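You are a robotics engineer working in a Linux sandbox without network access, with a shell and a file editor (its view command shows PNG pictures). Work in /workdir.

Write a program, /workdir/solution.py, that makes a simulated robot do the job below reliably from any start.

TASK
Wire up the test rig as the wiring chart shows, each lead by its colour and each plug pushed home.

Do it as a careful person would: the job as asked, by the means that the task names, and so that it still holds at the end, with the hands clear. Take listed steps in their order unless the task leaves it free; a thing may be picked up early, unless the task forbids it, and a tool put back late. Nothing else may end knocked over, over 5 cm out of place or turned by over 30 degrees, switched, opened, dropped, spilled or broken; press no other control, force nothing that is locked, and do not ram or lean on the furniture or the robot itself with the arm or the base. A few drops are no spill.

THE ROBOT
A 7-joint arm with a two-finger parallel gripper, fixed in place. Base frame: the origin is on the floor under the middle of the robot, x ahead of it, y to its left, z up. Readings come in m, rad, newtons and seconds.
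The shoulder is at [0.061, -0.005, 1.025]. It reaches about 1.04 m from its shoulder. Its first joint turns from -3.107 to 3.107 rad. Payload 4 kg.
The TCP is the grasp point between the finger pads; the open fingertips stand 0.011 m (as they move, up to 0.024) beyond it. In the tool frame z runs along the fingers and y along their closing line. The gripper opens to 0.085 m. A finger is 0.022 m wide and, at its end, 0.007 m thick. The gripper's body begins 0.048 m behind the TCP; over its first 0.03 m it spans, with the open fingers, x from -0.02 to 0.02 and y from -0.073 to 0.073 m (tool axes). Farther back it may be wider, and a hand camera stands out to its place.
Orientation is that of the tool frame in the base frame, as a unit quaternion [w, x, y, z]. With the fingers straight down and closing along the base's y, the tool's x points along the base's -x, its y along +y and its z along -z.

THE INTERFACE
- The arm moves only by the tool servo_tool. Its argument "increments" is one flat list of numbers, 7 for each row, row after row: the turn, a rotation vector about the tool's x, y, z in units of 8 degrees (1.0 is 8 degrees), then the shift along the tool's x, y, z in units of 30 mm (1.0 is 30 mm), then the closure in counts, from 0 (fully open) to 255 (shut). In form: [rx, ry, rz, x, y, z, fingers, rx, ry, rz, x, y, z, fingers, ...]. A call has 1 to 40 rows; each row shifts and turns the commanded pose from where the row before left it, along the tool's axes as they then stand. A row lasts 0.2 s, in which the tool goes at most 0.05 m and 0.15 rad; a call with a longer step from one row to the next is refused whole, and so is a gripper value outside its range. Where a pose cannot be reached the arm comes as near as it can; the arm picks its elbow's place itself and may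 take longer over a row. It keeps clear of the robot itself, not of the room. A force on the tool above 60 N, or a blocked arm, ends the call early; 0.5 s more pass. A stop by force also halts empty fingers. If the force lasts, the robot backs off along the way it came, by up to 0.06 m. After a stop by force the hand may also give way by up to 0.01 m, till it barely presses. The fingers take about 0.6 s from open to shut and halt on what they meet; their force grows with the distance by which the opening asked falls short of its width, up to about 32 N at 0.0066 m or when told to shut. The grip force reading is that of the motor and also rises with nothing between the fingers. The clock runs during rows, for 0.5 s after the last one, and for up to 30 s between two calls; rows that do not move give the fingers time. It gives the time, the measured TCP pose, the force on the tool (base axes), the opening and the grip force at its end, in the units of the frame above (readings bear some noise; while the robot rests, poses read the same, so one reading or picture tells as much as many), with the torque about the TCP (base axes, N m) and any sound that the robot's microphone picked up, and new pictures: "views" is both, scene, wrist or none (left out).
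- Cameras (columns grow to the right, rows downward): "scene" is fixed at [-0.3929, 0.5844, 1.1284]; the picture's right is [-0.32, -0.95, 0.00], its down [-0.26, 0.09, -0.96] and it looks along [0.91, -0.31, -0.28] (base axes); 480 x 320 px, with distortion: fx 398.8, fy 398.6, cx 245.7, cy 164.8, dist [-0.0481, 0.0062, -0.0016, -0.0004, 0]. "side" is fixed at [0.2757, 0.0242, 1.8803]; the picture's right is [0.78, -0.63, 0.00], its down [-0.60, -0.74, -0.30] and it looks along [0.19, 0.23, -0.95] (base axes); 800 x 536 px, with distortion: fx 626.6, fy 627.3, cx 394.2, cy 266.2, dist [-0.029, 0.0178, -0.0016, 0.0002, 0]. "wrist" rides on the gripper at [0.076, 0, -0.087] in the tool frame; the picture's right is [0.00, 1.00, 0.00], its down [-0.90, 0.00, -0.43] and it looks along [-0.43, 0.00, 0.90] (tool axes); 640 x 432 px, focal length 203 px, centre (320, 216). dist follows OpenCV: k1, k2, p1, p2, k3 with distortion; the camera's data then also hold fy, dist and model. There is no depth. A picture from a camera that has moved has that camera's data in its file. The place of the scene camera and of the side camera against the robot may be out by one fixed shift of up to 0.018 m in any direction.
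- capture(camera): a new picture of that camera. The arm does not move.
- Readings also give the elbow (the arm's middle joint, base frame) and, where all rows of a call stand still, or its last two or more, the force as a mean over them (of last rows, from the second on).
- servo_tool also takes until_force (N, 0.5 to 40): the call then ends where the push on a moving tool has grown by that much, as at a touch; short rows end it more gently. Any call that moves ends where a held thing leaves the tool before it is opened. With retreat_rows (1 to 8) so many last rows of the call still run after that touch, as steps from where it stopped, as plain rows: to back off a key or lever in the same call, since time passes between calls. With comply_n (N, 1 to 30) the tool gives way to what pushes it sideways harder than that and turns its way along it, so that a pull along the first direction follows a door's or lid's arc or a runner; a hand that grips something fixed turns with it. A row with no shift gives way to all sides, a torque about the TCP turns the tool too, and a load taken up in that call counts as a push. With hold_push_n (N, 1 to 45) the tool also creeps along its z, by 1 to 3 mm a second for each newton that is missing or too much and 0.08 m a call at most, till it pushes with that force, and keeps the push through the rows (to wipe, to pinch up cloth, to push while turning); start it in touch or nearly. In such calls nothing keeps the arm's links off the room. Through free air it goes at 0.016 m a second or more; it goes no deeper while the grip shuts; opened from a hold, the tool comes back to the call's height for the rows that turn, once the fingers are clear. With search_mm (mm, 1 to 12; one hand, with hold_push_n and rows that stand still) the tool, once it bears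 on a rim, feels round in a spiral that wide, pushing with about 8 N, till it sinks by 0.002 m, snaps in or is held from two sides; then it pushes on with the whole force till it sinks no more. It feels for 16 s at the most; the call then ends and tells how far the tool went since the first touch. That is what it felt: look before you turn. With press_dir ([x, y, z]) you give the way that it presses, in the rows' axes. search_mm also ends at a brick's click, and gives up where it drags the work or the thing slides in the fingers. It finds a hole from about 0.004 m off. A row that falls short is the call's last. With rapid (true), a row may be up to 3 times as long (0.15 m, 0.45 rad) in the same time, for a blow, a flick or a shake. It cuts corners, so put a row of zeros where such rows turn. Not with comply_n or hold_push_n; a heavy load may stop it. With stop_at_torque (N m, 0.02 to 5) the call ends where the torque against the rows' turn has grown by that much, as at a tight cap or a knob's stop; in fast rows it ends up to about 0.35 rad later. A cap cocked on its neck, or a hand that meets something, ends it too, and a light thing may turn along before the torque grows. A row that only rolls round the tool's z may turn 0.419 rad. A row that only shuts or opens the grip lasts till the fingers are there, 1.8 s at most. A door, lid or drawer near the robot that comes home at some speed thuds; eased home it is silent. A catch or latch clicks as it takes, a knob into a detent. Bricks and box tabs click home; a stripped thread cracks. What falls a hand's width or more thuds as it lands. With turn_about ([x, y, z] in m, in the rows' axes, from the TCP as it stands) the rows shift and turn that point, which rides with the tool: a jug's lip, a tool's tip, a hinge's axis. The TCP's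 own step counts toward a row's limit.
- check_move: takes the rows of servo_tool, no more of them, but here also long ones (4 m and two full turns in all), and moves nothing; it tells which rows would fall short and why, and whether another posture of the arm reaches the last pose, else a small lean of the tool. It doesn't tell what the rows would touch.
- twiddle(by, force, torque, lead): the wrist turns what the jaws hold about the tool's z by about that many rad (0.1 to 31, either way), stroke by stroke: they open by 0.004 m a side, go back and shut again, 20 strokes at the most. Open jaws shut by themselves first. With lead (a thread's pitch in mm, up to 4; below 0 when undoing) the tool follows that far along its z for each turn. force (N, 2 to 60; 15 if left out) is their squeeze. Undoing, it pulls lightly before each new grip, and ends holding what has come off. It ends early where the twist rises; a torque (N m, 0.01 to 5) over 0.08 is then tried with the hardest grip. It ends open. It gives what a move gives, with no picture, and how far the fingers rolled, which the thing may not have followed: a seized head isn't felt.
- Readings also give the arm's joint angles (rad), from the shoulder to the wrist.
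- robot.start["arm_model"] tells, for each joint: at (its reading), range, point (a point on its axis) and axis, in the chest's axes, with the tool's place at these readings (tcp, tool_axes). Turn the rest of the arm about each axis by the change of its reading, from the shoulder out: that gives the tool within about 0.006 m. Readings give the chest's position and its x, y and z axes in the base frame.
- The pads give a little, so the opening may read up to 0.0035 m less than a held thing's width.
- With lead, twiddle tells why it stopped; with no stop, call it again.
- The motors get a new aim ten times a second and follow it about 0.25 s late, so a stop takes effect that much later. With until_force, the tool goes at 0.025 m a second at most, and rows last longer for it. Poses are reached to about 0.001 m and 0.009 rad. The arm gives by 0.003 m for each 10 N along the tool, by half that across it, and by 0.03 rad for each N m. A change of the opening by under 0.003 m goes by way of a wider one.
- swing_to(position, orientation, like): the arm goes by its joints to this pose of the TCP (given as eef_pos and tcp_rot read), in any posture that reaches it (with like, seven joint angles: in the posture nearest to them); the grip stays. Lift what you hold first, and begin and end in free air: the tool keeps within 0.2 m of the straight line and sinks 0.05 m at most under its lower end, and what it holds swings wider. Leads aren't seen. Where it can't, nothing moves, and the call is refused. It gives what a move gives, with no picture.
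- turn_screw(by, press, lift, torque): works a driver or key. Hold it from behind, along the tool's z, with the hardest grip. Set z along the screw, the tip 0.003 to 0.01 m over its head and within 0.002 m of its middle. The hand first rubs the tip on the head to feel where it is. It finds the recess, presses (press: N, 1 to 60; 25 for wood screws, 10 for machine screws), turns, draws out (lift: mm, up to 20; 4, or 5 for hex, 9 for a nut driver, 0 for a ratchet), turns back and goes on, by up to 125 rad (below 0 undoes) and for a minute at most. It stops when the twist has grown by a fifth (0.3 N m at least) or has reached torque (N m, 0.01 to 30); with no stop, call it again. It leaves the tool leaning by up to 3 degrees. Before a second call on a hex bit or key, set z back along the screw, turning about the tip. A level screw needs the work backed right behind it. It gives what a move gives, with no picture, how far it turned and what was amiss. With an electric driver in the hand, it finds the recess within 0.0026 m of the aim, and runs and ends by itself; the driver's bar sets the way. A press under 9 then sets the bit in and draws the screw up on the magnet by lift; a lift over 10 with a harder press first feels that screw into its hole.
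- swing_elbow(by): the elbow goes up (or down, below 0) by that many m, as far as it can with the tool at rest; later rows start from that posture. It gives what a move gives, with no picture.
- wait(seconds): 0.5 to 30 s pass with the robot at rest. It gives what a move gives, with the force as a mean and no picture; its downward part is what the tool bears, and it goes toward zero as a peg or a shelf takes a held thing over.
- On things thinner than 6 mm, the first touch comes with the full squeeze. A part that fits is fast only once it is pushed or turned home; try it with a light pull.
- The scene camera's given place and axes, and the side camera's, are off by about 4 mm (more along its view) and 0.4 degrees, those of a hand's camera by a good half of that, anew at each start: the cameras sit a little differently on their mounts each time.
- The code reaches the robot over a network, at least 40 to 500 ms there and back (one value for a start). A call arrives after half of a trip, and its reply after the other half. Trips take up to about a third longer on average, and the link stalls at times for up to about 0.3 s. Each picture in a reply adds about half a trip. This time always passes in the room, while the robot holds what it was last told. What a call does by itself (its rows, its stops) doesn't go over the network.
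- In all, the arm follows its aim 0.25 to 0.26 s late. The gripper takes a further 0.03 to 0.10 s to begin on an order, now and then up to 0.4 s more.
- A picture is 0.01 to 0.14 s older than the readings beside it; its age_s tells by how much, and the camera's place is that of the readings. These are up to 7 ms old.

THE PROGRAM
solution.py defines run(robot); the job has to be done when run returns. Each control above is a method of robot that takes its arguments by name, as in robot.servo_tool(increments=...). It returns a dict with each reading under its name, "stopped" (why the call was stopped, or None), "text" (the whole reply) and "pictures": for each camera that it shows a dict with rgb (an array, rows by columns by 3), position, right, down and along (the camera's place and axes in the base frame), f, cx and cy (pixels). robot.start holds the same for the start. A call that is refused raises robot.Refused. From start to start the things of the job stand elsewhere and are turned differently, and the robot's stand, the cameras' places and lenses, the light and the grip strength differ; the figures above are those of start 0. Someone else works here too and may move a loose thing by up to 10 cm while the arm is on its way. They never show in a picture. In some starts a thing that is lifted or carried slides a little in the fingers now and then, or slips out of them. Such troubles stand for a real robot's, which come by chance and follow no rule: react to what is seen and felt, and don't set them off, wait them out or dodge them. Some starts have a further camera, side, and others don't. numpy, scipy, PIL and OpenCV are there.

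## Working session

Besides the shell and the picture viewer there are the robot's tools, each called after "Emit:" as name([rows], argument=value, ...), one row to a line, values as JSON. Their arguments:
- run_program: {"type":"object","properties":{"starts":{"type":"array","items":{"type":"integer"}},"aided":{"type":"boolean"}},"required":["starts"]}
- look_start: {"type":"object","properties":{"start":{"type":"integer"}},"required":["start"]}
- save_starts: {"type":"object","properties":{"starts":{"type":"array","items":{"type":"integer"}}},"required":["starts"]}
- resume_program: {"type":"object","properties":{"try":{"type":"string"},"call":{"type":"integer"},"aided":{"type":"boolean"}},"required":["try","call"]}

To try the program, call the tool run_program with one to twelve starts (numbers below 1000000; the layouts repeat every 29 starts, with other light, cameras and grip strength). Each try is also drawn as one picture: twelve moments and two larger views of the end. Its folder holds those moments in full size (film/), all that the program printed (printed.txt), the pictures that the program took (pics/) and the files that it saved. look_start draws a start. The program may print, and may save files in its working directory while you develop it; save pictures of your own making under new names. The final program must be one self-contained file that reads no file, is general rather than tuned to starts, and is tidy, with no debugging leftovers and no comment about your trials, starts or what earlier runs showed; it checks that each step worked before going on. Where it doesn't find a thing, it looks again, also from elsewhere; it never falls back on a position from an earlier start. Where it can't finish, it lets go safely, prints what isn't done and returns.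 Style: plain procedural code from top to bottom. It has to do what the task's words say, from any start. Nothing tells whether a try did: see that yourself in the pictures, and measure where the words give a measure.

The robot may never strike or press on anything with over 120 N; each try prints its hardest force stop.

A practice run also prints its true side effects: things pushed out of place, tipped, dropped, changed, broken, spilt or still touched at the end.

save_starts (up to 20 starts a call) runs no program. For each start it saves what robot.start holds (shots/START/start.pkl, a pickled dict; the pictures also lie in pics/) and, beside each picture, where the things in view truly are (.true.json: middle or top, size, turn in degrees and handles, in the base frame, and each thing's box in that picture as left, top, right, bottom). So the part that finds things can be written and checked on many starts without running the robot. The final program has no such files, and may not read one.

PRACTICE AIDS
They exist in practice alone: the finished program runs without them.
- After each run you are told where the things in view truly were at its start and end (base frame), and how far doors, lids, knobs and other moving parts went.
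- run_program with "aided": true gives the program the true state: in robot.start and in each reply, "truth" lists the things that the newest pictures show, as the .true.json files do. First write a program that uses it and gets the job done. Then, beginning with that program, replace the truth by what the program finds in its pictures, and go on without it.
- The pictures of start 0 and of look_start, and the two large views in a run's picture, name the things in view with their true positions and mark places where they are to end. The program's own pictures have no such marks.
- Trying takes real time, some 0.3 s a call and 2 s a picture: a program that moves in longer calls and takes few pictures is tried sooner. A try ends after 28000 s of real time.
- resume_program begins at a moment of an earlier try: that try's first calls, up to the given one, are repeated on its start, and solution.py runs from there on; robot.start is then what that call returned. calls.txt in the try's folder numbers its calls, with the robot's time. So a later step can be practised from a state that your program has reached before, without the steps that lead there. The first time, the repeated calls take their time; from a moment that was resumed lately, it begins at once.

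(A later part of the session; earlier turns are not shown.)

```bash
cd /workdir; sed -n 420,850p dev/main.py
```

```text
    for _ in range(3):
        place, axes = tool_pose()
        if length_of(place - pose[0]) < within and np.abs(axes - pose[1]).max() < 0.008:
            return
        move(pose, rest=1)
    if length_of(tool_pose()[0] - pose[0]) > 0.004:
        raise Trouble("the arm does not reach its place")


def shifted(pose, shift):
    return pose[0] + shift, pose[1], pose[2]


def set_grip(grip, rest=2, **options):
    state["grip"] = grip
    return servo(still(rest), **options)


def newest_picture():
    """The hand camera's picture, placed by the tool's readings so that an offset in them cancels."""
    reply = state["reply"]
    place, axes = base_pose(reply)
    tool = {name: reply[name] for name in ("eef_pos", "tcp_rot", "opening")}
    return {**reply["pictures"]["wrist"], "position": place + axes @ state["camera"], "tool": tool}


def scene_picture():
    return state["robot"].capture(camera="scene")["pictures"]["scene"]


def look_from(*poses, rest=2):
    approach(*poses, rest=rest, views="wrist")
    return newest_picture()


def camera_pose(place, yaw, tilt):
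    """The pose of the tool that puts the hand camera at this place."""
    axes = plug_axes(yaw) @ lean(tilt)
    return np.array(place) - axes @ state["camera"], axes, yaw


def swing_home():
    """Bring the arm over the bench, elbow up and all its joints in mid range."""
    place, axes, yaw = camera_pose((0.0, -0.12, 0.42), 0.0, 15 * DEG)
    swing(place, axes)
    return place, axes, yaw


def swing(place, axes):
    """Go by the joints to a pose that faces the rig, in the posture with the elbow straight up."""
    to_base = turn_z(state["rig"][3])
    position = to_base @ place + state["rig"][:3]
    x, y, z, w = Rotation.from_matrix(to_base @ axes).as_quat()
    bearing = float(np.arctan2(position[1], position[0] - state["base_shoulder"][0]))
    roll = float(wrap(state["rig"][3] + np.pi / 2 - bearing))
    state["reply"] = state["robot"].swing_to(position=position.tolist(), orientation=[w, x, y, z],
                                             like=[bearing, 0.2, 0.0, 1.9, 0.0, 0.9, roll])
    state["yaw"] = 0.0


def straighten_arm(pose):
    """Where the elbow has drifted aside or the wrist has flipped, swing back into shape at or above this pose."""
    for rise in (0.0, 0.06, 0.12):
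        angles = state["reply"]["joint angles"]
        if abs(angles[2]) > 0.5 or angles[5] < 0:
            with contextlib.suppress(state["robot"].Refused):
                swing(pose[0] + UP * rise, pose[1])


# ---------------------------------------------------------------- finding the rig

def device_shares(view):
    """Masks of the pixels that have the colours of the devices' cases."""
    colours = view["rgb"].astype(np.float32)
    bright = colours[colours.min(-1) > 70]
    colours = colours / (np.median(bright, 0) if len(bright) else 128)
    return {name: (paint_share(colours, name) > 0.7).astype(np.float32) for name in ("blue", "yellow", "green")}


def guess_rig(pictures):
    """The rough pose of the rig: where the blue, the yellow and the two green cases stand in a row."""
    step, low = 0.005, np.array([-0.3, -1.0, BENCH_HEIGHT + 0.065])
    grid = plane(low, RIGHT, AHEAD, (300, 400), step)
    views = [view_of(picture, np.zeros(4)) for picture in pictures]
    shares = [device_shares(view) for view in views]
    seen = {name: cv2.GaussianBlur(sum(sample(share[name], project(view, grid))
                                       for view, share in zip(views, shares)), (0, 0), 4) for name in shares[0]}
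    best = (0.0, None)
    for yaw in np.arange(-190, 10, 1.5) * DEG:
        score = 0
        for left, right, _, name in DEVICES:
            if name:
                x, y, _ = turn_z(yaw) @ ((left + right) / 2, 0.025, 0) / step
                score = score + np.sqrt(cv2.warpAffine(seen[name], np.array([[1, 0, -x], [0, 1, -y]]), (300, 400)))
        if score.max() > best[0]:
            x, y, _ = grid.reshape(-1, 3)[score.argmax()]
            best = (score.max(), np.array([x, y, BENCH_HEIGHT, yaw]))
    return best


def match_cases(picture):
    """Slide and turn the rig till its coloured cases match their colours; gives how well they do."""
    shares = device_shares(view_of(picture))

    def overlap(rig):
        view, total = view_of(picture, rig), 0.0
        for name, share in shares.items():
            cases = [device[:3] for device in DEVICES if device[3] == name]
            depth = 0.025 if name == "green" else 0.062
            tops = silhouette(view, [corners((left, 0, top), (right, depth, top)) for left, right, top in cases])
            solids = [corners((left, 0, 0.012), (right, 0.066, top)) for left, right, top in cases]
            around = silhouette(view, solids, 8) & ~silhouette(view, solids)
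            total += (share[tops].sum() - share[around].sum()) / max(tops.sum(), 200)
        return total / len(shares)

    rig = state["rig"]
    best = overlap(rig)
    for step in (0.03, 0.015, 0.008, 0.004, 0.002):
        for _ in range(6):
            tries = [rig + np.array([x, y, 0, 2.5 * yaw]) * step
                     for x, y, yaw in itertools.product((-1, 0, 1), repeat=3)]
            scores = [overlap(pose) for pose in tries]
            if max(scores) <= best:
                break
            best, rig = max(scores), tries[int(np.argmax(scores))]
    set_rig(rig)
    return best


def find_socket(view, socket, reach):
    """The pixel of a socket's dark hole in its pale rim, within reach of where it is expected."""
    step, plug = 0.00025, PLUG[LEAD_AT[socket]]
    half = (np.array(plug[3:]) + 0.001) / 2
    x, z = np.meshgrid(*(np.arange(-count, count + 1) * step for count in ((half + 0.0035) / step).astype(int)))
    outside = np.hypot(x, z) - half[0] if plug is BARREL else np.maximum(abs(x) - half[0], abs(z) - half[1])
    hole = 1 / (1 + np.exp(outside / 0.0003))
    rim = 1 / (1 + np.exp((outside - 0.001) / 0.0003)) - hole
    hole = (hole - hole.mean()) / np.linalg.norm(hole - hole.mean())
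    rim = rim - rim.mean() - hole * (hole * rim).sum()
    rim /= np.linalg.norm(rim)

    margin = int(reach / step)
    size = np.array(hole.shape[::-1]) + 2 * margin
    origin = socket_place(socket) + (UP * (size[1] - 1) - RIGHT * (size[0] - 1)) * step / 2
    face = sample(view["rgb"], project(view, plane(origin, RIGHT, -UP, size, step)), cv2.INTER_CUBIC)
    face = face.astype(np.float32).mean(-1)
    face -= face.mean()

    def match(image, pattern):
        return cv2.matchTemplate(image, pattern.astype(np.float32), cv2.TM_CCORR)

    ones = np.ones_like(hole)
    spread = match(face * face, ones) - match(face, ones) ** 2 / ones.size + 4 * ones.size
    score = (np.minimum(match(face, hole), 0) ** 2 + np.maximum(match(face, rim), 0) ** 2) / spread
    row, column = np.unravel_index(score.argmax(), score.shape)
    if score.max() < 0.55 or min(row, column) == 0 or max(row, column) == 2 * margin:
        return None
    down, right = [(before - after) / 2 / (before + after - 2 * peak) for before, peak, after
                   in (score[row - 1:row + 2, column], score[row, column - 1:column + 2])]
    return project(view, socket_place(socket) + (RIGHT * (column + right - margin) - UP * (row + down - margin)) * step)


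def fit_rig(pictures, reach):
    """Fit the rig's pose, the sockets' places and the camera's mount; gives the sockets that agree."""
    sightings = []
    for index, picture in enumerate(pictures):
        view = view_of(picture)
        shown = (~hand_mask(view, 12)).astype(np.float32)
        shown[:15], shown[-15:], shown[:, :15], shown[:, -15:] = 0, 0, 0, 0
        for socket in range(len(SOCKETS)):
            pixels = project(view, socket_place(socket) + np.array([0 * UP, RIGHT, UP]) * 0.001)
            if sample(shown, pixels[None]).min() > 0.5 and np.linalg.svd(pixels[1:] - pixels[0])[1][1] > 0.4:
                pixel = find_socket(view, socket, reach)
                if pixel is not None:
                    sightings.append((index, socket, pixel))
    if len(sightings) < 15:
        return []

    def misses(guess):
        views = [view_of(picture, guess[:4], guess[4:10]) for picture in pictures]
        found = [project(views[index], (SOCKET_X[socket] + guess[10 + socket], 0, SOCKET_HEIGHT)) - pixel
                 for index, socket, pixel in sightings]
        return np.concatenate([*found, guess[4:7] * 100, guess[7:10] * 60, guess[10:] * 400])

    fit = least_squares(misses, np.r_[state["rig"], state["mount"], np.zeros(len(SOCKETS))],
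                        loss="cauchy", f_scale=0.3 + reach * 100, x_scale=0.001)
    set_rig(fit.x[:4])
    state["mount"], state["socket_x"] = fit.x[4:10], SOCKET_X + fit.x[10:]
    errors = length_of(fit.fun[:2 * len(sightings)].reshape(-1, 2))
    return [socket for (_, socket, _), error in zip(sightings, errors) if error < 1.2]


def locate_rig(pictures):
    """Find the rig roughly; where these pictures do not show it, look ahead and to either side for it."""
    for bearing in (0.0, 0.7, -0.7, None):
        score, rig = guess_rig(pictures)
        note("guess", score, rig)
        if score > 2:
            set_rig(rig)
            with contextlib.suppress(state["robot"].Refused):
                if match_cases(look_from(swing_home())) > 0.35:
                    return
        if bearing is not None:
            set_rig((0.55 * np.cos(bearing), 0.55 * np.sin(bearing), BENCH_HEIGHT, bearing - np.pi / 2))
            pictures = [look_from(swing_home()), scene_picture()]
    raise Trouble("the rig was not found")


def measure_rig():
    """Look at the sockets from many sides until enough of them agree on the rig's pose."""
    state["mount"], state["socket_x"] = np.zeros(6), SOCKET_X
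    faces = []
    for back in (0.115, 0.135, 0.10):
        for x, yaw, tilt in ((-0.13, 75, 15), (-0.22, 45, 25), (-0.30, 0, 40), (-0.27, -55, 25), (-0.12, -85, 15),
                             (0.04, -85, 15), (0.20, -55, 30), (0.29, 0, 45), (0.27, 45, 25), (0.14, 80, 10)):
            for lean_by in (tilt, tilt - 12, tilt + 12, tilt - 24):
                pose = (np.array([x, -back, 0.085]), plug_axes(yaw * DEG) @ lean(lean_by * DEG), yaw * DEG)
                if within_reach(*pose):
                    faces.append(look_from(pose, rest=3))
                    break
        fit_rig(faces, 0.010)
        fit_rig(faces, 0.004)
        agreed = fit_rig(faces, 0.002)
        note("agreed", len(agreed), len(set(agreed)))
        if len(agreed) >= 22 and len(set(agreed)) >= 11:
            return
    raise Trouble("the sockets were not found")


def find_rig():
    """Find the rig from afar and then by its sockets, anew after any trouble; gives whether it was found."""
    pictures = list(state["robot"].start["pictures"].values())
    for _ in range(3):
        try:
            locate_rig(pictures)
            measure_rig()
            move(shifted(present_pose(), UP * 0.1))
            return True
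        except (Trouble, state["robot"].Refused) as trouble:
            print(f"trouble while finding the rig: {trouble}")
            let_go()
            pictures = [scene_picture()]
    return False


# ---------------------------------------------------------------- finding plugs

@functools.cache
def map_grid(height):
    size = np.round((MAP_HIGH - MAP_LOW) / MAP_STEP).astype(int)
    return plane(np.r_[MAP_LOW, height], RIGHT, AHEAD, size, MAP_STEP).astype(np.float32)


def bench_map(views, layer, height, favourite=None):
    """Layers of the views as maps of the bench, each part from the favourite or else the nearest view showing it."""
    grid = map_grid(height)
    layers, nearest = {}, np.full(grid.shape[:2], np.inf)
    for view in views:
        pixels = project(view, grid)
        distance = length_of(grid - view["place"].astype(np.float32)) * (view is not favourite)
        better = (sample((~view["hidden"]).astype(np.float32), pixels) > 0.99) & (distance < nearest)
        nearest[better] = distance[better]
        for name, image in layer(view).items():
            layers[name] = np.where(better, sample(image.astype(np.float32), pixels), layers.get(name, np.float32(0)))
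    return layers, np.isfinite(nearest)


def on_map(image, points):
    """The values of a map of the bench at an array of points."""
    pixels = (points[..., :2] - MAP_LOW) / MAP_STEP
    return sample(image, pixels.reshape(-1, pixels.shape[-2], 2)).reshape(points.shape[:-1])


def spot_plugs(share):
    """Likely plugs in a map of one colour, best first: a block with a cord at one end only."""
    blurred = cv2.GaussianBlur(share, (0, 0), 4.5)
    peaks = np.argwhere((blurred > 0.6) & (blurred >= cv2.dilate(blurred, np.ones((21, 21)))) & (
        cv2.blur(share, (45, 45)) < 0.6))
    zones = [(1.0, [(x, y) for x in range(-12, 13, 4) for y in (-5, 0, 5)]),
             (0.5, [(x, 0) for x in range(-33, -17, 3)]),
             (-0.7, [(x, y) for x in range(-12, 13, 6) for y in (-16, 16)]),
             (-0.5, [(x, y) for x in (22, 26, 30, 34) for y in (-4, 0, 4)]),
             (-0.5, [(x, y) for x in (-23, -28) for y in (-9, 9)])]
    pattern = np.array([(x, y, 0) for _, zone in zones for x, y in zone]) / 1000
    weights = np.array([weight / len(zone) for weight, zone in zones for _ in zone])
    yaws = np.arange(-180, 180, 5) * DEG
    turned = np.array([pattern @ plug_axes(yaw).T for yaw in yaws])
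    shifts = np.array(list(itertools.product(range(-8, 9, 2), range(-8, 9, 2), [0]))) / 1000
    soft, found = cv2.GaussianBlur(share, (0, 0), 1.2), []
    for row, column in peaks[np.argsort(-blurred[tuple(peaks.T)])][:40]:
        places = np.r_[MAP_LOW + np.array([column, row]) * MAP_STEP, 0.007] + shifts
        scores = on_map(soft, places[:, None, None] + turned) @ weights
        for _ in range(2):  # the best fit, and the best one that points the other way
            place, yaw = np.unravel_index(scores.argmax(), scores.shape)
            found.append({"place": places[place], "axes": plug_axes(yaws[yaw]), "score": scores.max()})
            scores[:, np.cos(yaws - yaws[yaw]) > -0.7] = 0
    kept = []
    for plug in sorted(found, key=lambda plug: -plug["score"]):
        alike = [other for other in kept if other["axes"][:, 0] @ plug["axes"][:, 0] > -0.5]
        if plug["score"] > 0.7 and all(length_of(plug["place"] - other["place"]) > 0.016 for other in alike):
            kept.append(plug)
    return kept


def outline_distance(view, solid, pixels):
    """How far pixels lie outside the outline of a convex solid; below zero inside it."""
    points = project(view, solid)
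    hull = points[cv2.convexHull(points.astype(np.float32), returnPoints=False).ravel()]
    edges = np.roll(hull, -1, 0) - hull
    x, y = pixels[:, :1] - hull[:, 0], pixels[:, 1:] - hull[:, 1]
    along = np.clip((x * edges[:, 0] + y * edges[:, 1]) / ((edges ** 2).sum(1) + 1e-9), 0, 1)
    distance = np.hypot(x - along * edges[:, 0], y - along * edges[:, 1]).min(1)
    return np.where((edges[:, 0] * y - edges[:, 1] * x >= 0).all(1), -distance, distance)


def plug_solids(colour, plug, inset=0.0):
    """A plug's body (less an inset all round), boot and tip."""
    width, height, tip, tip_width, tip_height = PLUG[colour]
    half = np.array([HALF_BODY, width / 2, height / 2]) - inset
    boot = np.array([(x, radius * np.cos(angle), radius * np.sin(angle)) for angle in np.arange(8) * np.pi / 4
                     for x, radius in ((-HALF_BODY, 0.0038), (-HALF_BODY - 0.010, 0.0026))])
    metal = corners((HALF_BODY, -tip_width / 2, -tip_height / 2), (HALF_BODY + tip, tip_width / 2, tip_height / 2))
    return [plug["place"] + solid @ plug["axes"].T for solid in (corners(-half, half), boot, metal)]


def without_gloss(view, area):
    """A view's brightness, with the pale patches in an area dimmed to the dark rim that encloses them."""
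    brightness = view["rgb"].mean(-1, dtype=np.float32)
    dimmed = brightness * ~area
    for _ in range(50):
        dimmed = np.minimum(cv2.dilate(dimmed, disc(1)), brightness)
    return dimmed


def black_share(values, inside):
    """Tell a black plug from its shadow by the levels inside and around its outline."""
    if min(inside.sum(), (~inside).sum()) < 20:
        return np.zeros_like(values)
    around = np.percentile(values[~inside], 60)
    plug = min(np.percentile(values[inside], 75), 0.8 * around)
    return np.clip(0.5 + 1.5 * ((plug + around) / 2 - values) / (around - plug + 1), 0, 1)


def fit_plug(views, colour, plug, slack):
    """Fit a plug's outline to its colour in the views.

    slack is how far it may be off along and about its own axes (mm and degrees). The result's
    misfit is the share of its outline's area that disagrees with the pictures.
    """
    def moved(guess):
        return {"place": plug["place"] + plug["axes"] @ guess[:3] / 1000,
                "axes": plug["axes"] @ Rotation.from_rotvec(guess[3:6] * DEG).as_matrix()}

    def drawn(view, pixels, guess, blur):
        body, boot, metal = plug_solids(colour, moved(guess), 0.0017)
        scale = view["f"] / max((plug["place"] - view["place"]) @ view["axes"][:, 2], 0.02)
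        outside = np.minimum(outline_distance(view, body, pixels) - 0.0017 * scale,
                             outline_distance(view, boot, pixels))
        if (view["place"] - plug["place"]) @ plug["axes"][:, 0] > HALF_BODY:
            outside = np.maximum(outside, -outline_distance(view, metal, pixels))
        return 0.5 - 0.5 * np.tanh((outside - guess[6]) / blur)

    def misses(guess, patches, blur):
        return np.concatenate([2 * (drawn(view, pixels, guess, blur) - seen) for view, pixels, seen in patches]
                              + [guess / np.r_[slack, 0.15]])

    guess = np.zeros(7)
    for grow, blur in ((7, 1.6), (4, 0.9)):
        patches = []
        for view in views:
            others = np.max([share for name, share in view["share"].items() if name not in (colour, "black")], 0)
            body = plug_solids(colour, moved(guess))[:1]
            mask = silhouette(view, body, grow) & ~view["hidden"] & (others < 0.4)
            pixels = np.argwhere(mask)[:, ::-1].astype(float)
            seen = view["share"][colour][mask]
            if colour == "black" and len(pixels):
                brightness = without_gloss(view, silhouette(view, body, 14))
                seen = black_share(brightness[mask], drawn(view, pixels, guess, 0.9) > 0.5)
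            patches.append((view, pixels, seen))
        guess = least_squares(misses, guess, args=(patches, blur), loss="soft_l1", max_nfev=12,
                              x_scale=np.r_[np.minimum(slack, 3), 0.2]).x
    models = np.concatenate([drawn(view, pixels, guess, 0.9) for view, pixels, _ in patches])
    seen = np.concatenate([seen for _, _, seen in patches])
    misfit = (np.abs(models - seen) > 0.6).sum() / models.sum() if models.sum() > 60 else 1.0
    return {**moved(guess), "misfit": misfit, "shift": guess[:6]}


def cord_ridge(share):
    return np.clip((cv2.GaussianBlur(share, (0, 0), 1.3) - cv2.GaussianBlur(share, (0, 0), 5)) / 0.25, 0, 1)


def trace_cord(ridge, start, yaw, length=CORD_LENGTH):
    """Follow a cord over a map; each row of the result is x, y, yaw and how well it shows there."""
    paths, turns = np.array([[[start[0], start[1], yaw, 1.0]]]), np.arange(-3, 4) * 8 * DEG
    for _ in range(int(length / CORD_STEP)):
        yaws = (paths[:, -1, 2:3] + turns).ravel()
        paths = np.repeat(paths, len(turns), 0)
        places = paths[:, -1, :2] + CORD_STEP * np.c_[-np.sin(yaws), np.cos(yaws)]
        paths = np.concatenate([paths, np.c_[places, yaws, on_map(ridge, places)][:, None]], 1)
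        paths = paths[np.argsort((np.diff(paths[..., 2]) ** 2).sum(1) - paths[..., 3].sum(1))]
        _, distinct = np.unique(np.round(paths[:, -1, :3] / (0.002, 0.002, 0.25)), axis=0, return_index=True)
        paths = paths[np.sort(distinct)[:70]]
    return paths[0]


def paleness(plug, cord, brightness):
    """How much too pale a supposed black plug and its cord are; shadows are paler than the real thing."""
    body = plug["place"] + plane(np.array([-0.024, -0.01, 0]), RIGHT, AHEAD, (20, 11), 0.002) @ plug["axes"].T
    return (4 * max(np.percentile(on_map(brightness, body), 15) - 0.5, 0)
            + 3 * max(np.median(on_map(cv2.erode(brightness, disc(1)), cord[:20])) - 0.52, 0))


def loose_plugs(colour, share, brightness):
    """The plugs of a lead that lie on the bench, each with the course of its cord."""
    ridge, layers, plugs = cord_ridge(share), [share], []
    if colour == "black":  # tried at several levels, for its shadow swells it and its gloss hollows it
        layers = [share * np.clip((level - brightness) / 0.12, 0, 1) for level in (1.0, 0.7, 0.58)]
        layers = [np.maximum(layer, 0.8 * cv2.morphologyEx(layer, cv2.MORPH_CLOSE, disc(6))) for layer in layers]
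    for plug in [plug for layer in layers for plug in spot_plugs(layer)[:12]]:
        along = plug["axes"][:, 0]
        cord = trace_cord(ridge, plug["place"] - along * 0.025, yaw_of(-along))
        beyond = trace_cord(ridge, plug["place"] + along * 0.022, yaw_of(along), 0.05)
        merit = plug["score"] + cord[:30, 3].mean() - 0.6 * max(beyond[1:, 3].mean() - 0.4, 0)
        merit -= 0.15 * sum(length_of(plug["place"] - place) < 0.012 for place in state["doubted"])
        if colour == "black":
            merit -= 0.15 + paleness(plug, cord, brightness) + 5 * max(abs(plug["place"][0]) - 0.53, 0)
        plugs.append({**plug, "colour": colour, "cord": cord, "merit": merit})
    ends = [seated_plug(socket) for socket in anchors(colour)]
    for plug in sorted(plugs, key=lambda plug: -plug["merit"]):
        spans = [length_of(plug["place"] - end["place"]) for end in ends]
        if plug["merit"] > 1.55 and all(0.02 < span < LEAD_LENGTH + 0.03 for span in spans):
```

```bash
cd /workdir; sed -n 850,1270p dev/main.py
```

```text
        if plug["merit"] > 1.55 and all(0.02 < span < LEAD_LENGTH + 0.03 for span in spans):
            ends.append(plug)
    return ends[len(anchors(colour)):2]


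def too_broad(share):
    """The parts of a map that belong to things much broader than a plug."""
    filled = cv2.morphologyEx((share > 0.4).astype(np.uint8), cv2.MORPH_CLOSE, disc(6))
    return cv2.dilate(cv2.morphologyEx(filled, cv2.MORPH_OPEN, disc(20)), disc(10)) > 0


def cord_from_socket(socket, views):
    """What shows of a cord that leaves a seated plug, given from its loose end on."""
    boot = seated_plug(socket)["place"] - AHEAD * 0.025
    nearest = min(views, key=lambda view: abs(view["place"][0] - boot[0]))
    share = bench_map(views, lambda view: {"cord": view["share"][LEAD_AT[socket]]}, 0.008, nearest)[0]["cord"]
    camera = nearest["place"]
    start = camera + (boot - camera) * camera[2] / (camera[2] - boot[2])
    cord = trace_cord(cord_ridge(share * ~too_broad(share)), start, np.pi)
    return cord[:np.argmax(np.cumsum(cord[:, 3] - 0.5)) + 1][::-1] + (0, 0, np.pi, 0)


def course_of(plug):
    """Points from a plug's front along its cord."""
    body = plug["place"] + np.arange(0.011, -0.02, -CORD_STEP)[:, None] * plug["axes"][:, 0]
    return np.vstack([body[:, :2], plug["cord"][:, :2]])


def hidden_by(course, share, other_share):
    """The points of a course at which another lead's colour takes up most of its width."""
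    ways = np.diff(course, axis=0)[:, None]
    steps = course[:-1, None] + ways * np.linspace(0, 1, 6)[:, None]
    across = (ways / length_of(ways)[..., None])[..., ::-1] * (1, -1)
    widths = sum(on_map(share, steps + across * offset) for offset in np.linspace(-0.006, 0.006, 13))
    full = np.median(widths) * np.where(np.arange(len(widths))[:, None] < 4, 3.3, 1)  # the body comes first
    return steps[(widths < 0.45 * full) & (on_map(cv2.dilate(other_share, disc(3)), steps) > 0.6)]


def near(points, others, within):
    """For each point, whether one of the others is that near."""
    return (length_of(points[:, None] - others) < within).any(1)


def read_leads(views):
    """The unfinished leads: their loose plugs, the points that they cover and the leads that lie on them."""
    maps, shown = bench_map(views, lambda view: {**view["share"], "value": view["value"], "peak": view["peak"]}, 0.008)
    shares = {colour: maps[colour] * ~too_broad(maps[colour]) for colour in CHART}
    leads = {}
    for colour in CHART:
        if len(anchors(colour)) < 2:
            plugs = loose_plugs(colour, shares[colour], maps["value"] + ~shown)
            points = [course_of(plug)[np.r_[np.ones(6), plug["cord"][:, 3]] > 0.4] for plug in plugs]
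            leads[colour] = {"plugs": plugs, "under": {}, "points": np.vstack([np.empty((0, 2))] + points)}
    for colour, other in itertools.permutations(CHART, 2):
        for plug in leads[colour]["plugs"] if colour in leads else []:
            lit = np.clip(maps["peak"] - 0.45, 0, 0.8) if other == "black" else 1  # paint bleeds into black
            gaps = hidden_by(course_of(plug), shares[colour] * lit, shares[other])
            if other in leads:
                gaps = gaps[near(gaps, leads[other]["points"], 0.007)]
            else:
                gaps = gaps[(loop_depth(other, gaps) > -0.15) & (colour != "black")]
            if len(gaps):
                leads[colour]["under"][other] = gaps
    # Black looks broken at any crossing, so there the coloured lead decides.
    for colour in leads:
        if "black" in leads[colour]["under"] and "black" in leads:
            leads["black"]["under"].pop(colour, None)
    return leads


def survey_bench(wander):
    """Look down on the bench, from places that vary if wander is set; gives the views."""
    shift = state["dice"].uniform((-0.05, -0.005, -0.01), (0.05, 0.04, 0.03)) * wander
    places = [np.array([x, -0.155, 0.31]) + shift for x in (-0.27, 0.0, 0.27)]
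    if tool_pose()[0][0] > 0:
        places.reverse()
    views = []
    for place in places:
        poses = [camera_pose(place * (narrow, 1, 1), 0.0, 8 * DEG) for narrow in (1.0, 0.85, 0.7, 0.5)]
        pose = next((pose for pose in poses if within_reach(*pose)), poses[-1])
        views.append(read_bench(look_from(*route(pose))))
    straighten_arm(pose)
    return views


def find_leads(wander):
    """Survey the bench, again from other places while a plug is missing; gives the best views and their leads."""
    surveys = []
    while len(surveys) < 3 and all(missing for missing, _, _ in surveys):
        views = survey_bench(wander or bool(surveys))
        leads = read_leads(views)
        missing = len(SOCKETS) - len(state["seated"]) - sum(len(lead["plugs"]) for lead in leads.values())
        note("missing", missing) if missing else None
        surveys.append((missing, views, leads))
    _, views, leads = min(surveys, key=lambda survey: survey[0])
    state["loose"] = [plug for lead in leads.values() for plug in lead["plugs"]]
    return views, leads


def clutter_maps(views, colour, plug):
    """Maps of what lies in the fingers' way: the other cords, and bulky things but for this plug."""
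    def layer(view):
        own = silhouette(view, plug_solids(colour, plug), 3) if plug else np.zeros_like(view["hand"])
        painted = {name: view["share"][name] > 0.5 for name in CHART if name != "black"}
        near_paint = cv2.dilate(np.max(list(painted.values()), 0).astype(np.uint8), disc(2)) > 0
        leads = {**painted, "black": (view["value"] < 0.6) & ~near_paint}
        others = np.max([mask for name, mask in leads.items() if name != colour], 0)
        return {"others": others, "all": others | (leads[colour] & ~own)}

    maps, _ = bench_map(views, layer, 0.004)
    floor = cv2.dilate(cv2.morphologyEx(maps["all"], cv2.MORPH_OPEN, disc(16)), disc(2))
    bulky = cv2.morphologyEx(maps["all"], cv2.MORPH_OPEN, disc(5))
    cords = cv2.morphologyEx(maps["others"], cv2.MORPH_OPEN, np.ones((3, 3)))  # drops slivers of shadow
    for other in state["loose"]:
        if other["colour"] != colour:  # its metal tip has no colour to show it by
            tip = (plug_solids(other["colour"], other)[2][:, :2] - MAP_LOW) / MAP_STEP
            cv2.fillConvexPoly(bulky, cv2.convexHull(np.round(tip).astype(np.int32)), 1.0)
    return {"cords": cords * (1 - floor), "bulky": bulky * (1 - floor)}


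# ---------------------------------------------------------------- choosing a grip

def plug_hold(plug):
    """A plug as a thing to grip. Its yaw is counted so that turning it to 0 lays the cord in a U."""
    left, right = CHART[plug["colour"]]
    anchor = next(iter(anchors(plug["colour"])), None)
    far_end = plug["cord"][-1, :2] + 0.025 * plug_axes(plug["cord"][-1, 2])[:2, 0]
    if anchor is not None:
        far_end = socket_place(anchor)[:2] - (0, 0.04)
    chord = plug["place"][:2] - far_end
    socket = (left if chord[0] < 0 else right) if anchor is None else left + right - anchor
    outward = (90 if socket == left else -90) * DEG
    chord_yaw = outward + wrap(yaw_of(chord) - outward)
    return {**plug, "socket": socket, "anchor": anchor, "size": PLUG[plug["colour"]][:2], "tow": 0.0,
            "end": plug["place"][:2], "far_end": far_end,
            "yaw": chord_yaw + wrap(yaw_of(plug["axes"][:, 0]) - chord_yaw)}


def cord_holds(lead, cord):
    """Places to grip a cord, given from its loose end on, so as to tow that end out."""
    holds = []
    for index, (x, y, yaw, shown) in enumerate(cord[:30]):
        at_socket = lead["anchor"] is not None and y >= -0.09 and abs(x - socket_place(lead["anchor"])[0]) <= 0.06
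        if index % 3 == 2 and shown > 0.6 and not at_socket:
            holds.append({**lead, "place": np.array([x, y, CORD_WIDTH / 2]), "axes": plug_axes(yaw + np.pi),
                          "yaw": wrap(yaw + np.pi), "size": (CORD_WIDTH, CORD_WIDTH), "tow": 0.025 + index * CORD_STEP})
    return holds


@functools.cache
def grip_styles(on_cord):
    """Ways to grip with their cost, cheapest first. Only a direct one lets a plug go into its socket."""
    styles = []
    for flip, tilt, roll, swivel, back, gap, lift in itertools.product(
            (0, 180), (24, 18, 30, 13, 36, 0, 46), (0,) if on_cord else (0, -9, 9, -17, 17),
            (0, -10, 10, -20, 20, -30, 30), (0,) if on_cord else (0, 4, -8), (7, 4), (1.5, 5.5)):
        if lift > 2 and (on_cord or roll) or roll and abs(swivel) > 20:
            continue
        direct = not (on_cord or flip or roll) and abs(swivel) <= 20 and 13 <= tilt <= 36 and 0 <= back <= 4
        cost = (abs(tilt - (24 if direct else 10)) / 14 + abs(roll) / 3 + abs(swivel) / 10 + abs(back) / 5
                + (7 - gap) / 4 + (lift - 1.5) / 2 + (0 if direct else 7) + (4 if on_cord else 0))
        styles.append({"cost": cost, "direct": direct, "flip": flip * DEG, "tilt": tilt * DEG, "roll": roll * DEG,
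                       "swivel": swivel * DEG, "back": back / 1000, "gap": gap / 1000, "lift": lift / 1000})
    return sorted(styles, key=lambda style: style["cost"])


def grip_pose(hold, style):
    """The tool's pose and opening for a style of grip."""
    width, height = hold["size"]
    yaw = hold["yaw"] + style["swivel"] - np.copysign(style["flip"], hold["yaw"])
    pitch = np.arcsin(hold["axes"][2, 0]) * np.cos(yaw - hold["yaw"])
    frame = plug_axes(yaw, pitch, style["roll"])
    axes = frame @ lean(style["tilt"])
    opening = round(width / np.cos(style["swivel"]) + 2 * style["gap"] + 0.020 * abs(np.tan(style["swivel"])), 3)
    ahead = 0.011 if hold["tow"] else HALF_BODY - 0.0045 - style["back"] - 0.011 * np.cos(style["tilt"])
    place = hold["place"] + frame[:, 0] * ahead - axes[:, 2] * finger_reach(width)[1]
    lowest = min((place + hand_points(span) @ axes.T)[:, 2].min() for span in (opening, width))
    bottom = max(hold["place"][2] - height / 2, 0) + (0.0005 if hold["tow"] else style["lift"])
    return (place + frame[:, 2] * (bottom - lowest) / frame[2, 2], axes, yaw), opening


def clutter_cost(hold, pose, opening, clutter):
    """How much lies where the fingers come down and close."""
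    across, beside = np.meshgrid(np.arange(-0.013, 0.0121, 0.002), np.arange(0, opening / 2 + 0.0095, 0.0015))
    ends = np.stack([across, beside, np.full_like(across, finger_reach(opening)[1])], -1)
    ends = pose[0] + np.vstack([ends, ends * (1, -1, 1)]) @ pose[1].T
    on_top = np.vstack([beside, beside]) < hold["size"][0] / 2 - 0.001
    weight = np.where(on_top, 1.5, np.where(ends[..., 2] < 0.0052, 1.0, 0.12))
    return (weight * on_map(clutter["cords"], ends) + ~on_top * on_map(clutter["bulky"], ends)).sum() / 2


def socket_pose(socket, held, out):
    """The tool's pose that holds a plug this far out from its seat."""
    seat = seated_plug(socket)
    axes = seat["axes"] @ held["axes"].T
    return seat["place"] - AHEAD * out - axes @ held["place"], axes, 0.0


def plan_grip(holds, clutter, direct_only=False):
    """The cheapest grip on any of the holds that is within reach and clear of the rig; else None."""
    best = None
    for hold in holds:
        failed, setbacks = state["failed_grips"][hold["colour"]], state["setbacks"][hold["colour"]]
        for style in grip_styles(hold["tow"] > 0):
            cost = style["cost"] + hold["tow"] * 40 + 20 * (hold["place"][1] < BENCH_EDGE + 0.008)
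            if best and cost >= best["cost"]:
                break
            if direct_only and not style["direct"]:
                continue
            pose, opening = grip_pose(hold, style)
            if not (within_reach(*pose) and within_reach(*shifted(pose, UP * 0.06))):
                continue
            axes = plug_axes(0.0) @ lean(style["tilt"])
            if style["direct"] and not all(within_reach(socket_place(hold["socket"]) + (0, -out, 0.015), axes, 0.0)
                                           for out in (0.02, 0.06)):
                continue
            room = clearance(pose, opening)
            if room < 0.002:
                continue
            cost += max(0.006 - room, 0) * 600 + clutter_cost(hold, pose, opening, clutter)
            cost += 3 * failed.count(grip_kind(hold, style)) + state["dice"].random() * min(setbacks / 2, 2)
            if not best or cost < best["cost"]:
                best = {**style, "cost": cost, "hold": hold, "pose": pose, "opening": opening}
    return best


def grip_kind(hold, style):
    return hold["socket"], round(hold["tow"] / 0.04), style["direct"], bool(style["roll"]), bool(style["flip"])


# ---------------------------------------------------------------- choosing what to do next

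def harm_maps(colour, wanted, leads):
    """Maps of the harm that a lead does by lying there, by snagging there and by being carried over it.

    Lying harms most in the wanted lead's way. Carried over a lead that lies on it, it winds round that one.
    """
    grid = map_grid(0.0)
    lying = 2 * ((grid[..., 1] > BOARD[0][1] - 0.012) & (abs(grid[..., 0]) < BOARD[1][0] + 0.012)).astype(np.float32)
    snags, winding = lying.copy(), np.zeros_like(lying)
    for other in CHART.keys() - {colour}:
        loop = np.clip(loop_depth(other, grid) / 0.15 + 1, 0, 3).astype(np.float32)
        taken = np.zeros_like(lying)
        for point in leads[other]["points"] if other in leads else []:
            cv2.circle(taken, np.round((point - MAP_LOW) / MAP_STEP).astype(int).tolist(), 15, 1.0, -1)
        taken = cv2.GaussianBlur(taken, (0, 0), 5)
        lying += loop * (1.5 if other == wanted or anchors(other) else 0.05) + taken * (3 if other == wanted else 0.7)
        snags += loop * (0 if other in leads else 2) + taken * 2
        winding += taken * 4 * (other in leads[colour]["under"])
    upper = [plug["place"][:2] for other in leads[colour]["under"] if other in leads for plug in leads[other]["plugs"]]
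    return {"colour": colour, "lying": lying, "snags": snags, "winding": winding, "upper": upper,
            "soon": colour == wanted}


def towards(starts, goal, most):
    """The points reached by going from each start toward the goal, by at most this far."""
    ways = goal - starts
    return starts + ways * np.minimum(most / (length_of(ways) + 1e-6), 1)[..., None]


def side_of(point, starts, ends):
    """On which side of each stretch a point lies: 1 or -1, and 0 beyond its ends."""
    ways, offsets = ends - starts, point - starts
    along = (ways * offsets).sum(-1) / (ways ** 2 + 1e-9).sum(-1)
    return np.sign(ways[..., 0] * offsets[..., 1] - ways[..., 1] * offsets[..., 0]) * (abs(along - 0.5) < 0.55)


def drag(harm, end, far_end, goal, spans):
    """The cost of carrying one end of a loose lead to a goal, and where the far end comes to lie.

    The far end follows once the lead is taut, at a span that goes from the first to the second one given.
    It snags on what it passes, and a lead that gets too slack on the way folds and twists.
    One that sweeps over a plug of a lead that lies on it winds round that lead.
    """
    cost, slack, first_span, before = 0, 0, length_of(end - far_end), end
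    for share, span in np.linspace((0, spans[0]), (1, spans[1]), 16)[1:]:
        held = end + (goal - end) * share
        slack = np.maximum(slack, np.minimum(span, first_span) - length_of(held - far_end))
        drawn = towards(held, far_end, span)
        cost += length_of(drawn - far_end) * (10 + on_map(harm["snags"], drawn) / 0.014)
        cost += length_of(held - before) * on_map(harm["winding"], held) / 0.014
        cost += sum(12 * (side_of(plug, before, far_end) * side_of(plug, held, drawn) < 0) for plug in harm["upper"])
        before, far_end = held, drawn
    return cost + 15 * slack + 300 * np.maximum(slack - 0.07, 0), far_end


def plugging_cost(harm, end, far_end):
    """How hard the near ends of loose leads are to get at, and how badly the far ones fare as those are plugged in."""
    left, right = state["socket_x"][list(CHART[harm["colour"]])]
    x = np.where(end[..., 0] < far_end[..., 0], left, right)
    goal = np.stack([x, np.full_like(x, -0.06)], -1)
    cost, far_end = drag(harm, end, far_end, goal, (LEAD_LENGTH, CORD_LENGTH))
    cost += 300 * np.maximum(end[..., 1] + 0.06, 0) * (abs(end[..., 0]) < BOARD[1][0])
    # A stiff cord that stays straight may push its far end over the edge of the bench.
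    pushed = goal[..., 1] + CORD_LENGTH * (far_end - goal)[..., 1] / (length_of(far_end - goal) + 1e-6)
    cost += 200 * np.maximum(BENCH_EDGE + 0.02 - pushed, 0)
    return cost + on_map(harm["snags"], far_end) + 60 * np.maximum(far_end[..., 1] + 0.05, 0)


def line_cost(harm, start, end):
    return on_map(harm["lying"], np.linspace(start, end, 24)).mean(0) * length_of(end - start) / 0.014


def lying_cost(harm, end, far_end):
    """How badly loose leads lie that run straight between these ends."""
    plugging = np.minimum(plugging_cost(harm, end, far_end), plugging_cost(harm, far_end, end))
    tips = (end - far_end) * 0.08
    return line_cost(harm, end + tips, far_end - tips) + plugging * (1 if harm["soon"] else 0.3)


def shoving_cost(harm, end, far_end, spots, span):
    """The cost of drawing a loose lead taut to each spot, and where its far end comes to lie."""
    cost, drawn = drag(harm, end, far_end, spots, (span, span))
    cost += 1.5 + 4 * length_of(spots - end) + 80 * np.maximum(span + 0.012 - length_of(spots - far_end), 0)
    return cost + 30 * np.maximum(-0.245 - spots[..., 1], 0), drawn


def free_spots(hold, harm):
    """Places to draw the held part of a lead to, each with its cost, best first."""
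    way, landing = length_of(SPOTS - hold["end"]), towards(SPOTS, hold["end"], hold["tow"])
    if hold["anchor"] is None:
        cost, far_ends = shoving_cost(harm, hold["place"][:2], hold["far_end"], SPOTS, LEAD_LENGTH - hold["tow"])
        # The lead either stays so, or its other end is shoved as well.
        again, ends = shoving_cost(harm, far_ends[:, None], SPOTS[:, None], SPOTS[::5], LEAD_LENGTH)
        again += lying_cost(harm, np.broadcast_to(SPOTS[::5], ends.shape), ends)
        lying = lying_cost(harm, SPOTS, far_ends)
        no_better = lying > 0.8 * lying_cost(harm, hold["end"][None], hold["far_end"][None])
        cost += np.minimum(lying, again.min(1) + 0.5) + 5 * no_better
    else:
        cost = 8 * way + 500 * np.maximum(length_of(SPOTS - hold["far_end"]) + hold["tow"] - 0.85 * CORD_LENGTH, 0)
        cost += 6 * length_of(SPOTS - socket_place(hold["socket"])[:2] - (0, -0.12))
        cost += 30 * np.maximum(-0.245 - SPOTS[:, 1], 0) + line_cost(harm, SPOTS, towards(SPOTS, hold["far_end"], 0.04))
    cost += 200 * np.maximum(hold["tow"] + (0.05 if hold["tow"] else 0.015) - way, 0)
    cost += 100 * np.maximum(landing[:, 1] + 0.09, 0)
    cost += line_cost(harm, SPOTS, landing) + 3 * on_map(harm["lying"], landing)
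    cost += state["dice"].random(len(SPOTS)) * min(state["setbacks"][hold["colour"]] / 2, 2)
    return [(cost[index], np.r_[SPOTS[index], hold["size"][1] / 2]) for index in np.argsort(cost)]


def lies_awkwardly(colour, leads):
    """Whether a loose lead is better shoved to another place before it is plugged in."""
    if anchors(colour) or len(leads[colour]["plugs"]) < 2 or state["shoves"][colour] >= SHOVES:
        return False
    holds, harm = [plug_hold(plug) for plug in leads[colour]["plugs"]], harm_maps(colour, colour, leads)
    cost = min(plugging_cost(harm, hold["end"][None], hold["far_end"][None])[0] for hold in holds)
    note("plugging", colour, cost)
    return bool(cost > 3.5 and cost > 1.5 + min(free_spots(hold, harm)[0][0] for hold in holds))


def plan_lead(colour, wanted, leads, views, shove):
    """The best next grip on a lead, to plug it in or to shove it aside: on a plug if it can be, else on the cord."""
    lead, harm, plans = leads[colour], harm_maps(colour, wanted, leads), []
    options = [(plug, [plug_hold(plug)] + cord_holds(plug_hold(plug), plug["cord"])) for plug in lead["plugs"]]
    if anchors(colour) and not options:
        anchor, = anchors(colour)
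        cord = cord_from_socket(anchor, views)
        end = {"colour": colour, "anchor": anchor, "socket": sum(CHART[colour]) - anchor,
               "end": cord[0, :2], "far_end": socket_place(anchor)[:2] - (0, 0.04)}
        options = [(None, cord_holds(end, cord))]
    for plug, holds in options:
        if shove and anchors(colour) and plug:
            gaps = np.vstack([gaps for other, gaps in lead["under"].items() if other not in leads])
            beyond = np.flatnonzero(near(course_of(plug), gaps, 0.01)).max(initial=0) * CORD_STEP
            holds = [hold for hold in holds if hold["tow"] > beyond]
        plan = plan_grip(holds, clutter_maps(views, colour, plug))
        if plan:
            hold, plan["awkward"] = plan["hold"], plan["cost"] > 6
            if shove:
                plan["cost"] = plan["cost"] / 2 + free_spots(hold, harm)[0][0] + 8 * (depth_in_loops(hold["place"]) > 0)
            elif hold["anchor"] is None:
                plan["cost"] += 1.5 * plugging_cost(harm, hold["end"][None], hold["far_end"][None])[0]
            plans.append({**plan, "plug": plug, "harm": harm, "shove": shove})
    return min(plans, key=lambda plan: plan["cost"], default=None)


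def in_the_way(colour, leads):
    """The leads to shove aside before this one is plugged in, lest they get hooked; the topmost first.

    They are those that lie on it or where its loop will lie, those that lie on them in turn,
    and the lead itself if it lies under a loop.
    """
    lead = leads[colour]
    names = [name for name, other in leads.items()
             if name in lead["under"] or (loop_depth(colour, other["points"]) > 0).any()]
    names = [name for name in leads if name != colour and not anchors(name) and
             (name in names or any(name in leads[lower]["under"] for lower in names))]
    names.sort(key=lambda name: len(leads[name]["under"]))
    if anchors(colour):
        if lead["under"].keys() - leads.keys() and depth_in_loops(lead["plugs"][0]["place"]) > -0.1:
            names.append(colour)
    elif depth_in_loops(lead["points"]) > 0.05:
        names.append(colour)
    return [name for name in names if state["shoves"][name] < SHOVES]


def crowding(colour, leads):
    """The loose leads that hinder the fingers at a plug of this one, but for those that would drag it along."""
    places = np.array([plug["place"][:2] for plug in leads[colour]["plugs"]]).reshape(-1, 2)
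    return [name for name, other in leads.items()
            if name != colour and not anchors(name) and state["shoves"][name] < SHOVES
            and colour not in other["under"] and near(places, other["points"], 0.026).any()]


def plan_next(views, leads):
    """The next grip: a begun lead comes first, then one with little in its way, near the rig."""
    obstacles = {colour: in_the_way(colour, leads) for colour in leads}
    note("leads", *[f"{c}:{len(l['plugs'])}" + "".join(" <" + o for o in l["under"]) + "".join(" !" + o for o in obstacles[c]) + ";" for c, l in leads.items()])

    def urgency(colour):
        nearness = np.mean([plug["place"][1] for plug in leads[colour]["plugs"]] or [-0.3])
        bother = sum(1 + 2 * (name != colour and bool(leads[name]["under"])) for name in obstacles[colour])
        return (3 * len(anchors(colour)) + 0.3 * (colour == state["last"]) + nearness - 0.3 * bother
                - 0.15 * state["setbacks"][colour])

    def first_shove(names, colour):
        return next(filter(None, (plan_lead(name, colour, leads, views, True) for name in names)), None)

    for colour in sorted(leads, key=urgency, reverse=True):
        plan = first_shove(obstacles[colour] or [colour] * lies_awkwardly(colour, leads), colour)
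        plan = plan or plan_lead(colour, colour, leads, views, False)
        if not plan or plan["awkward"] and not plan["shove"]:
```

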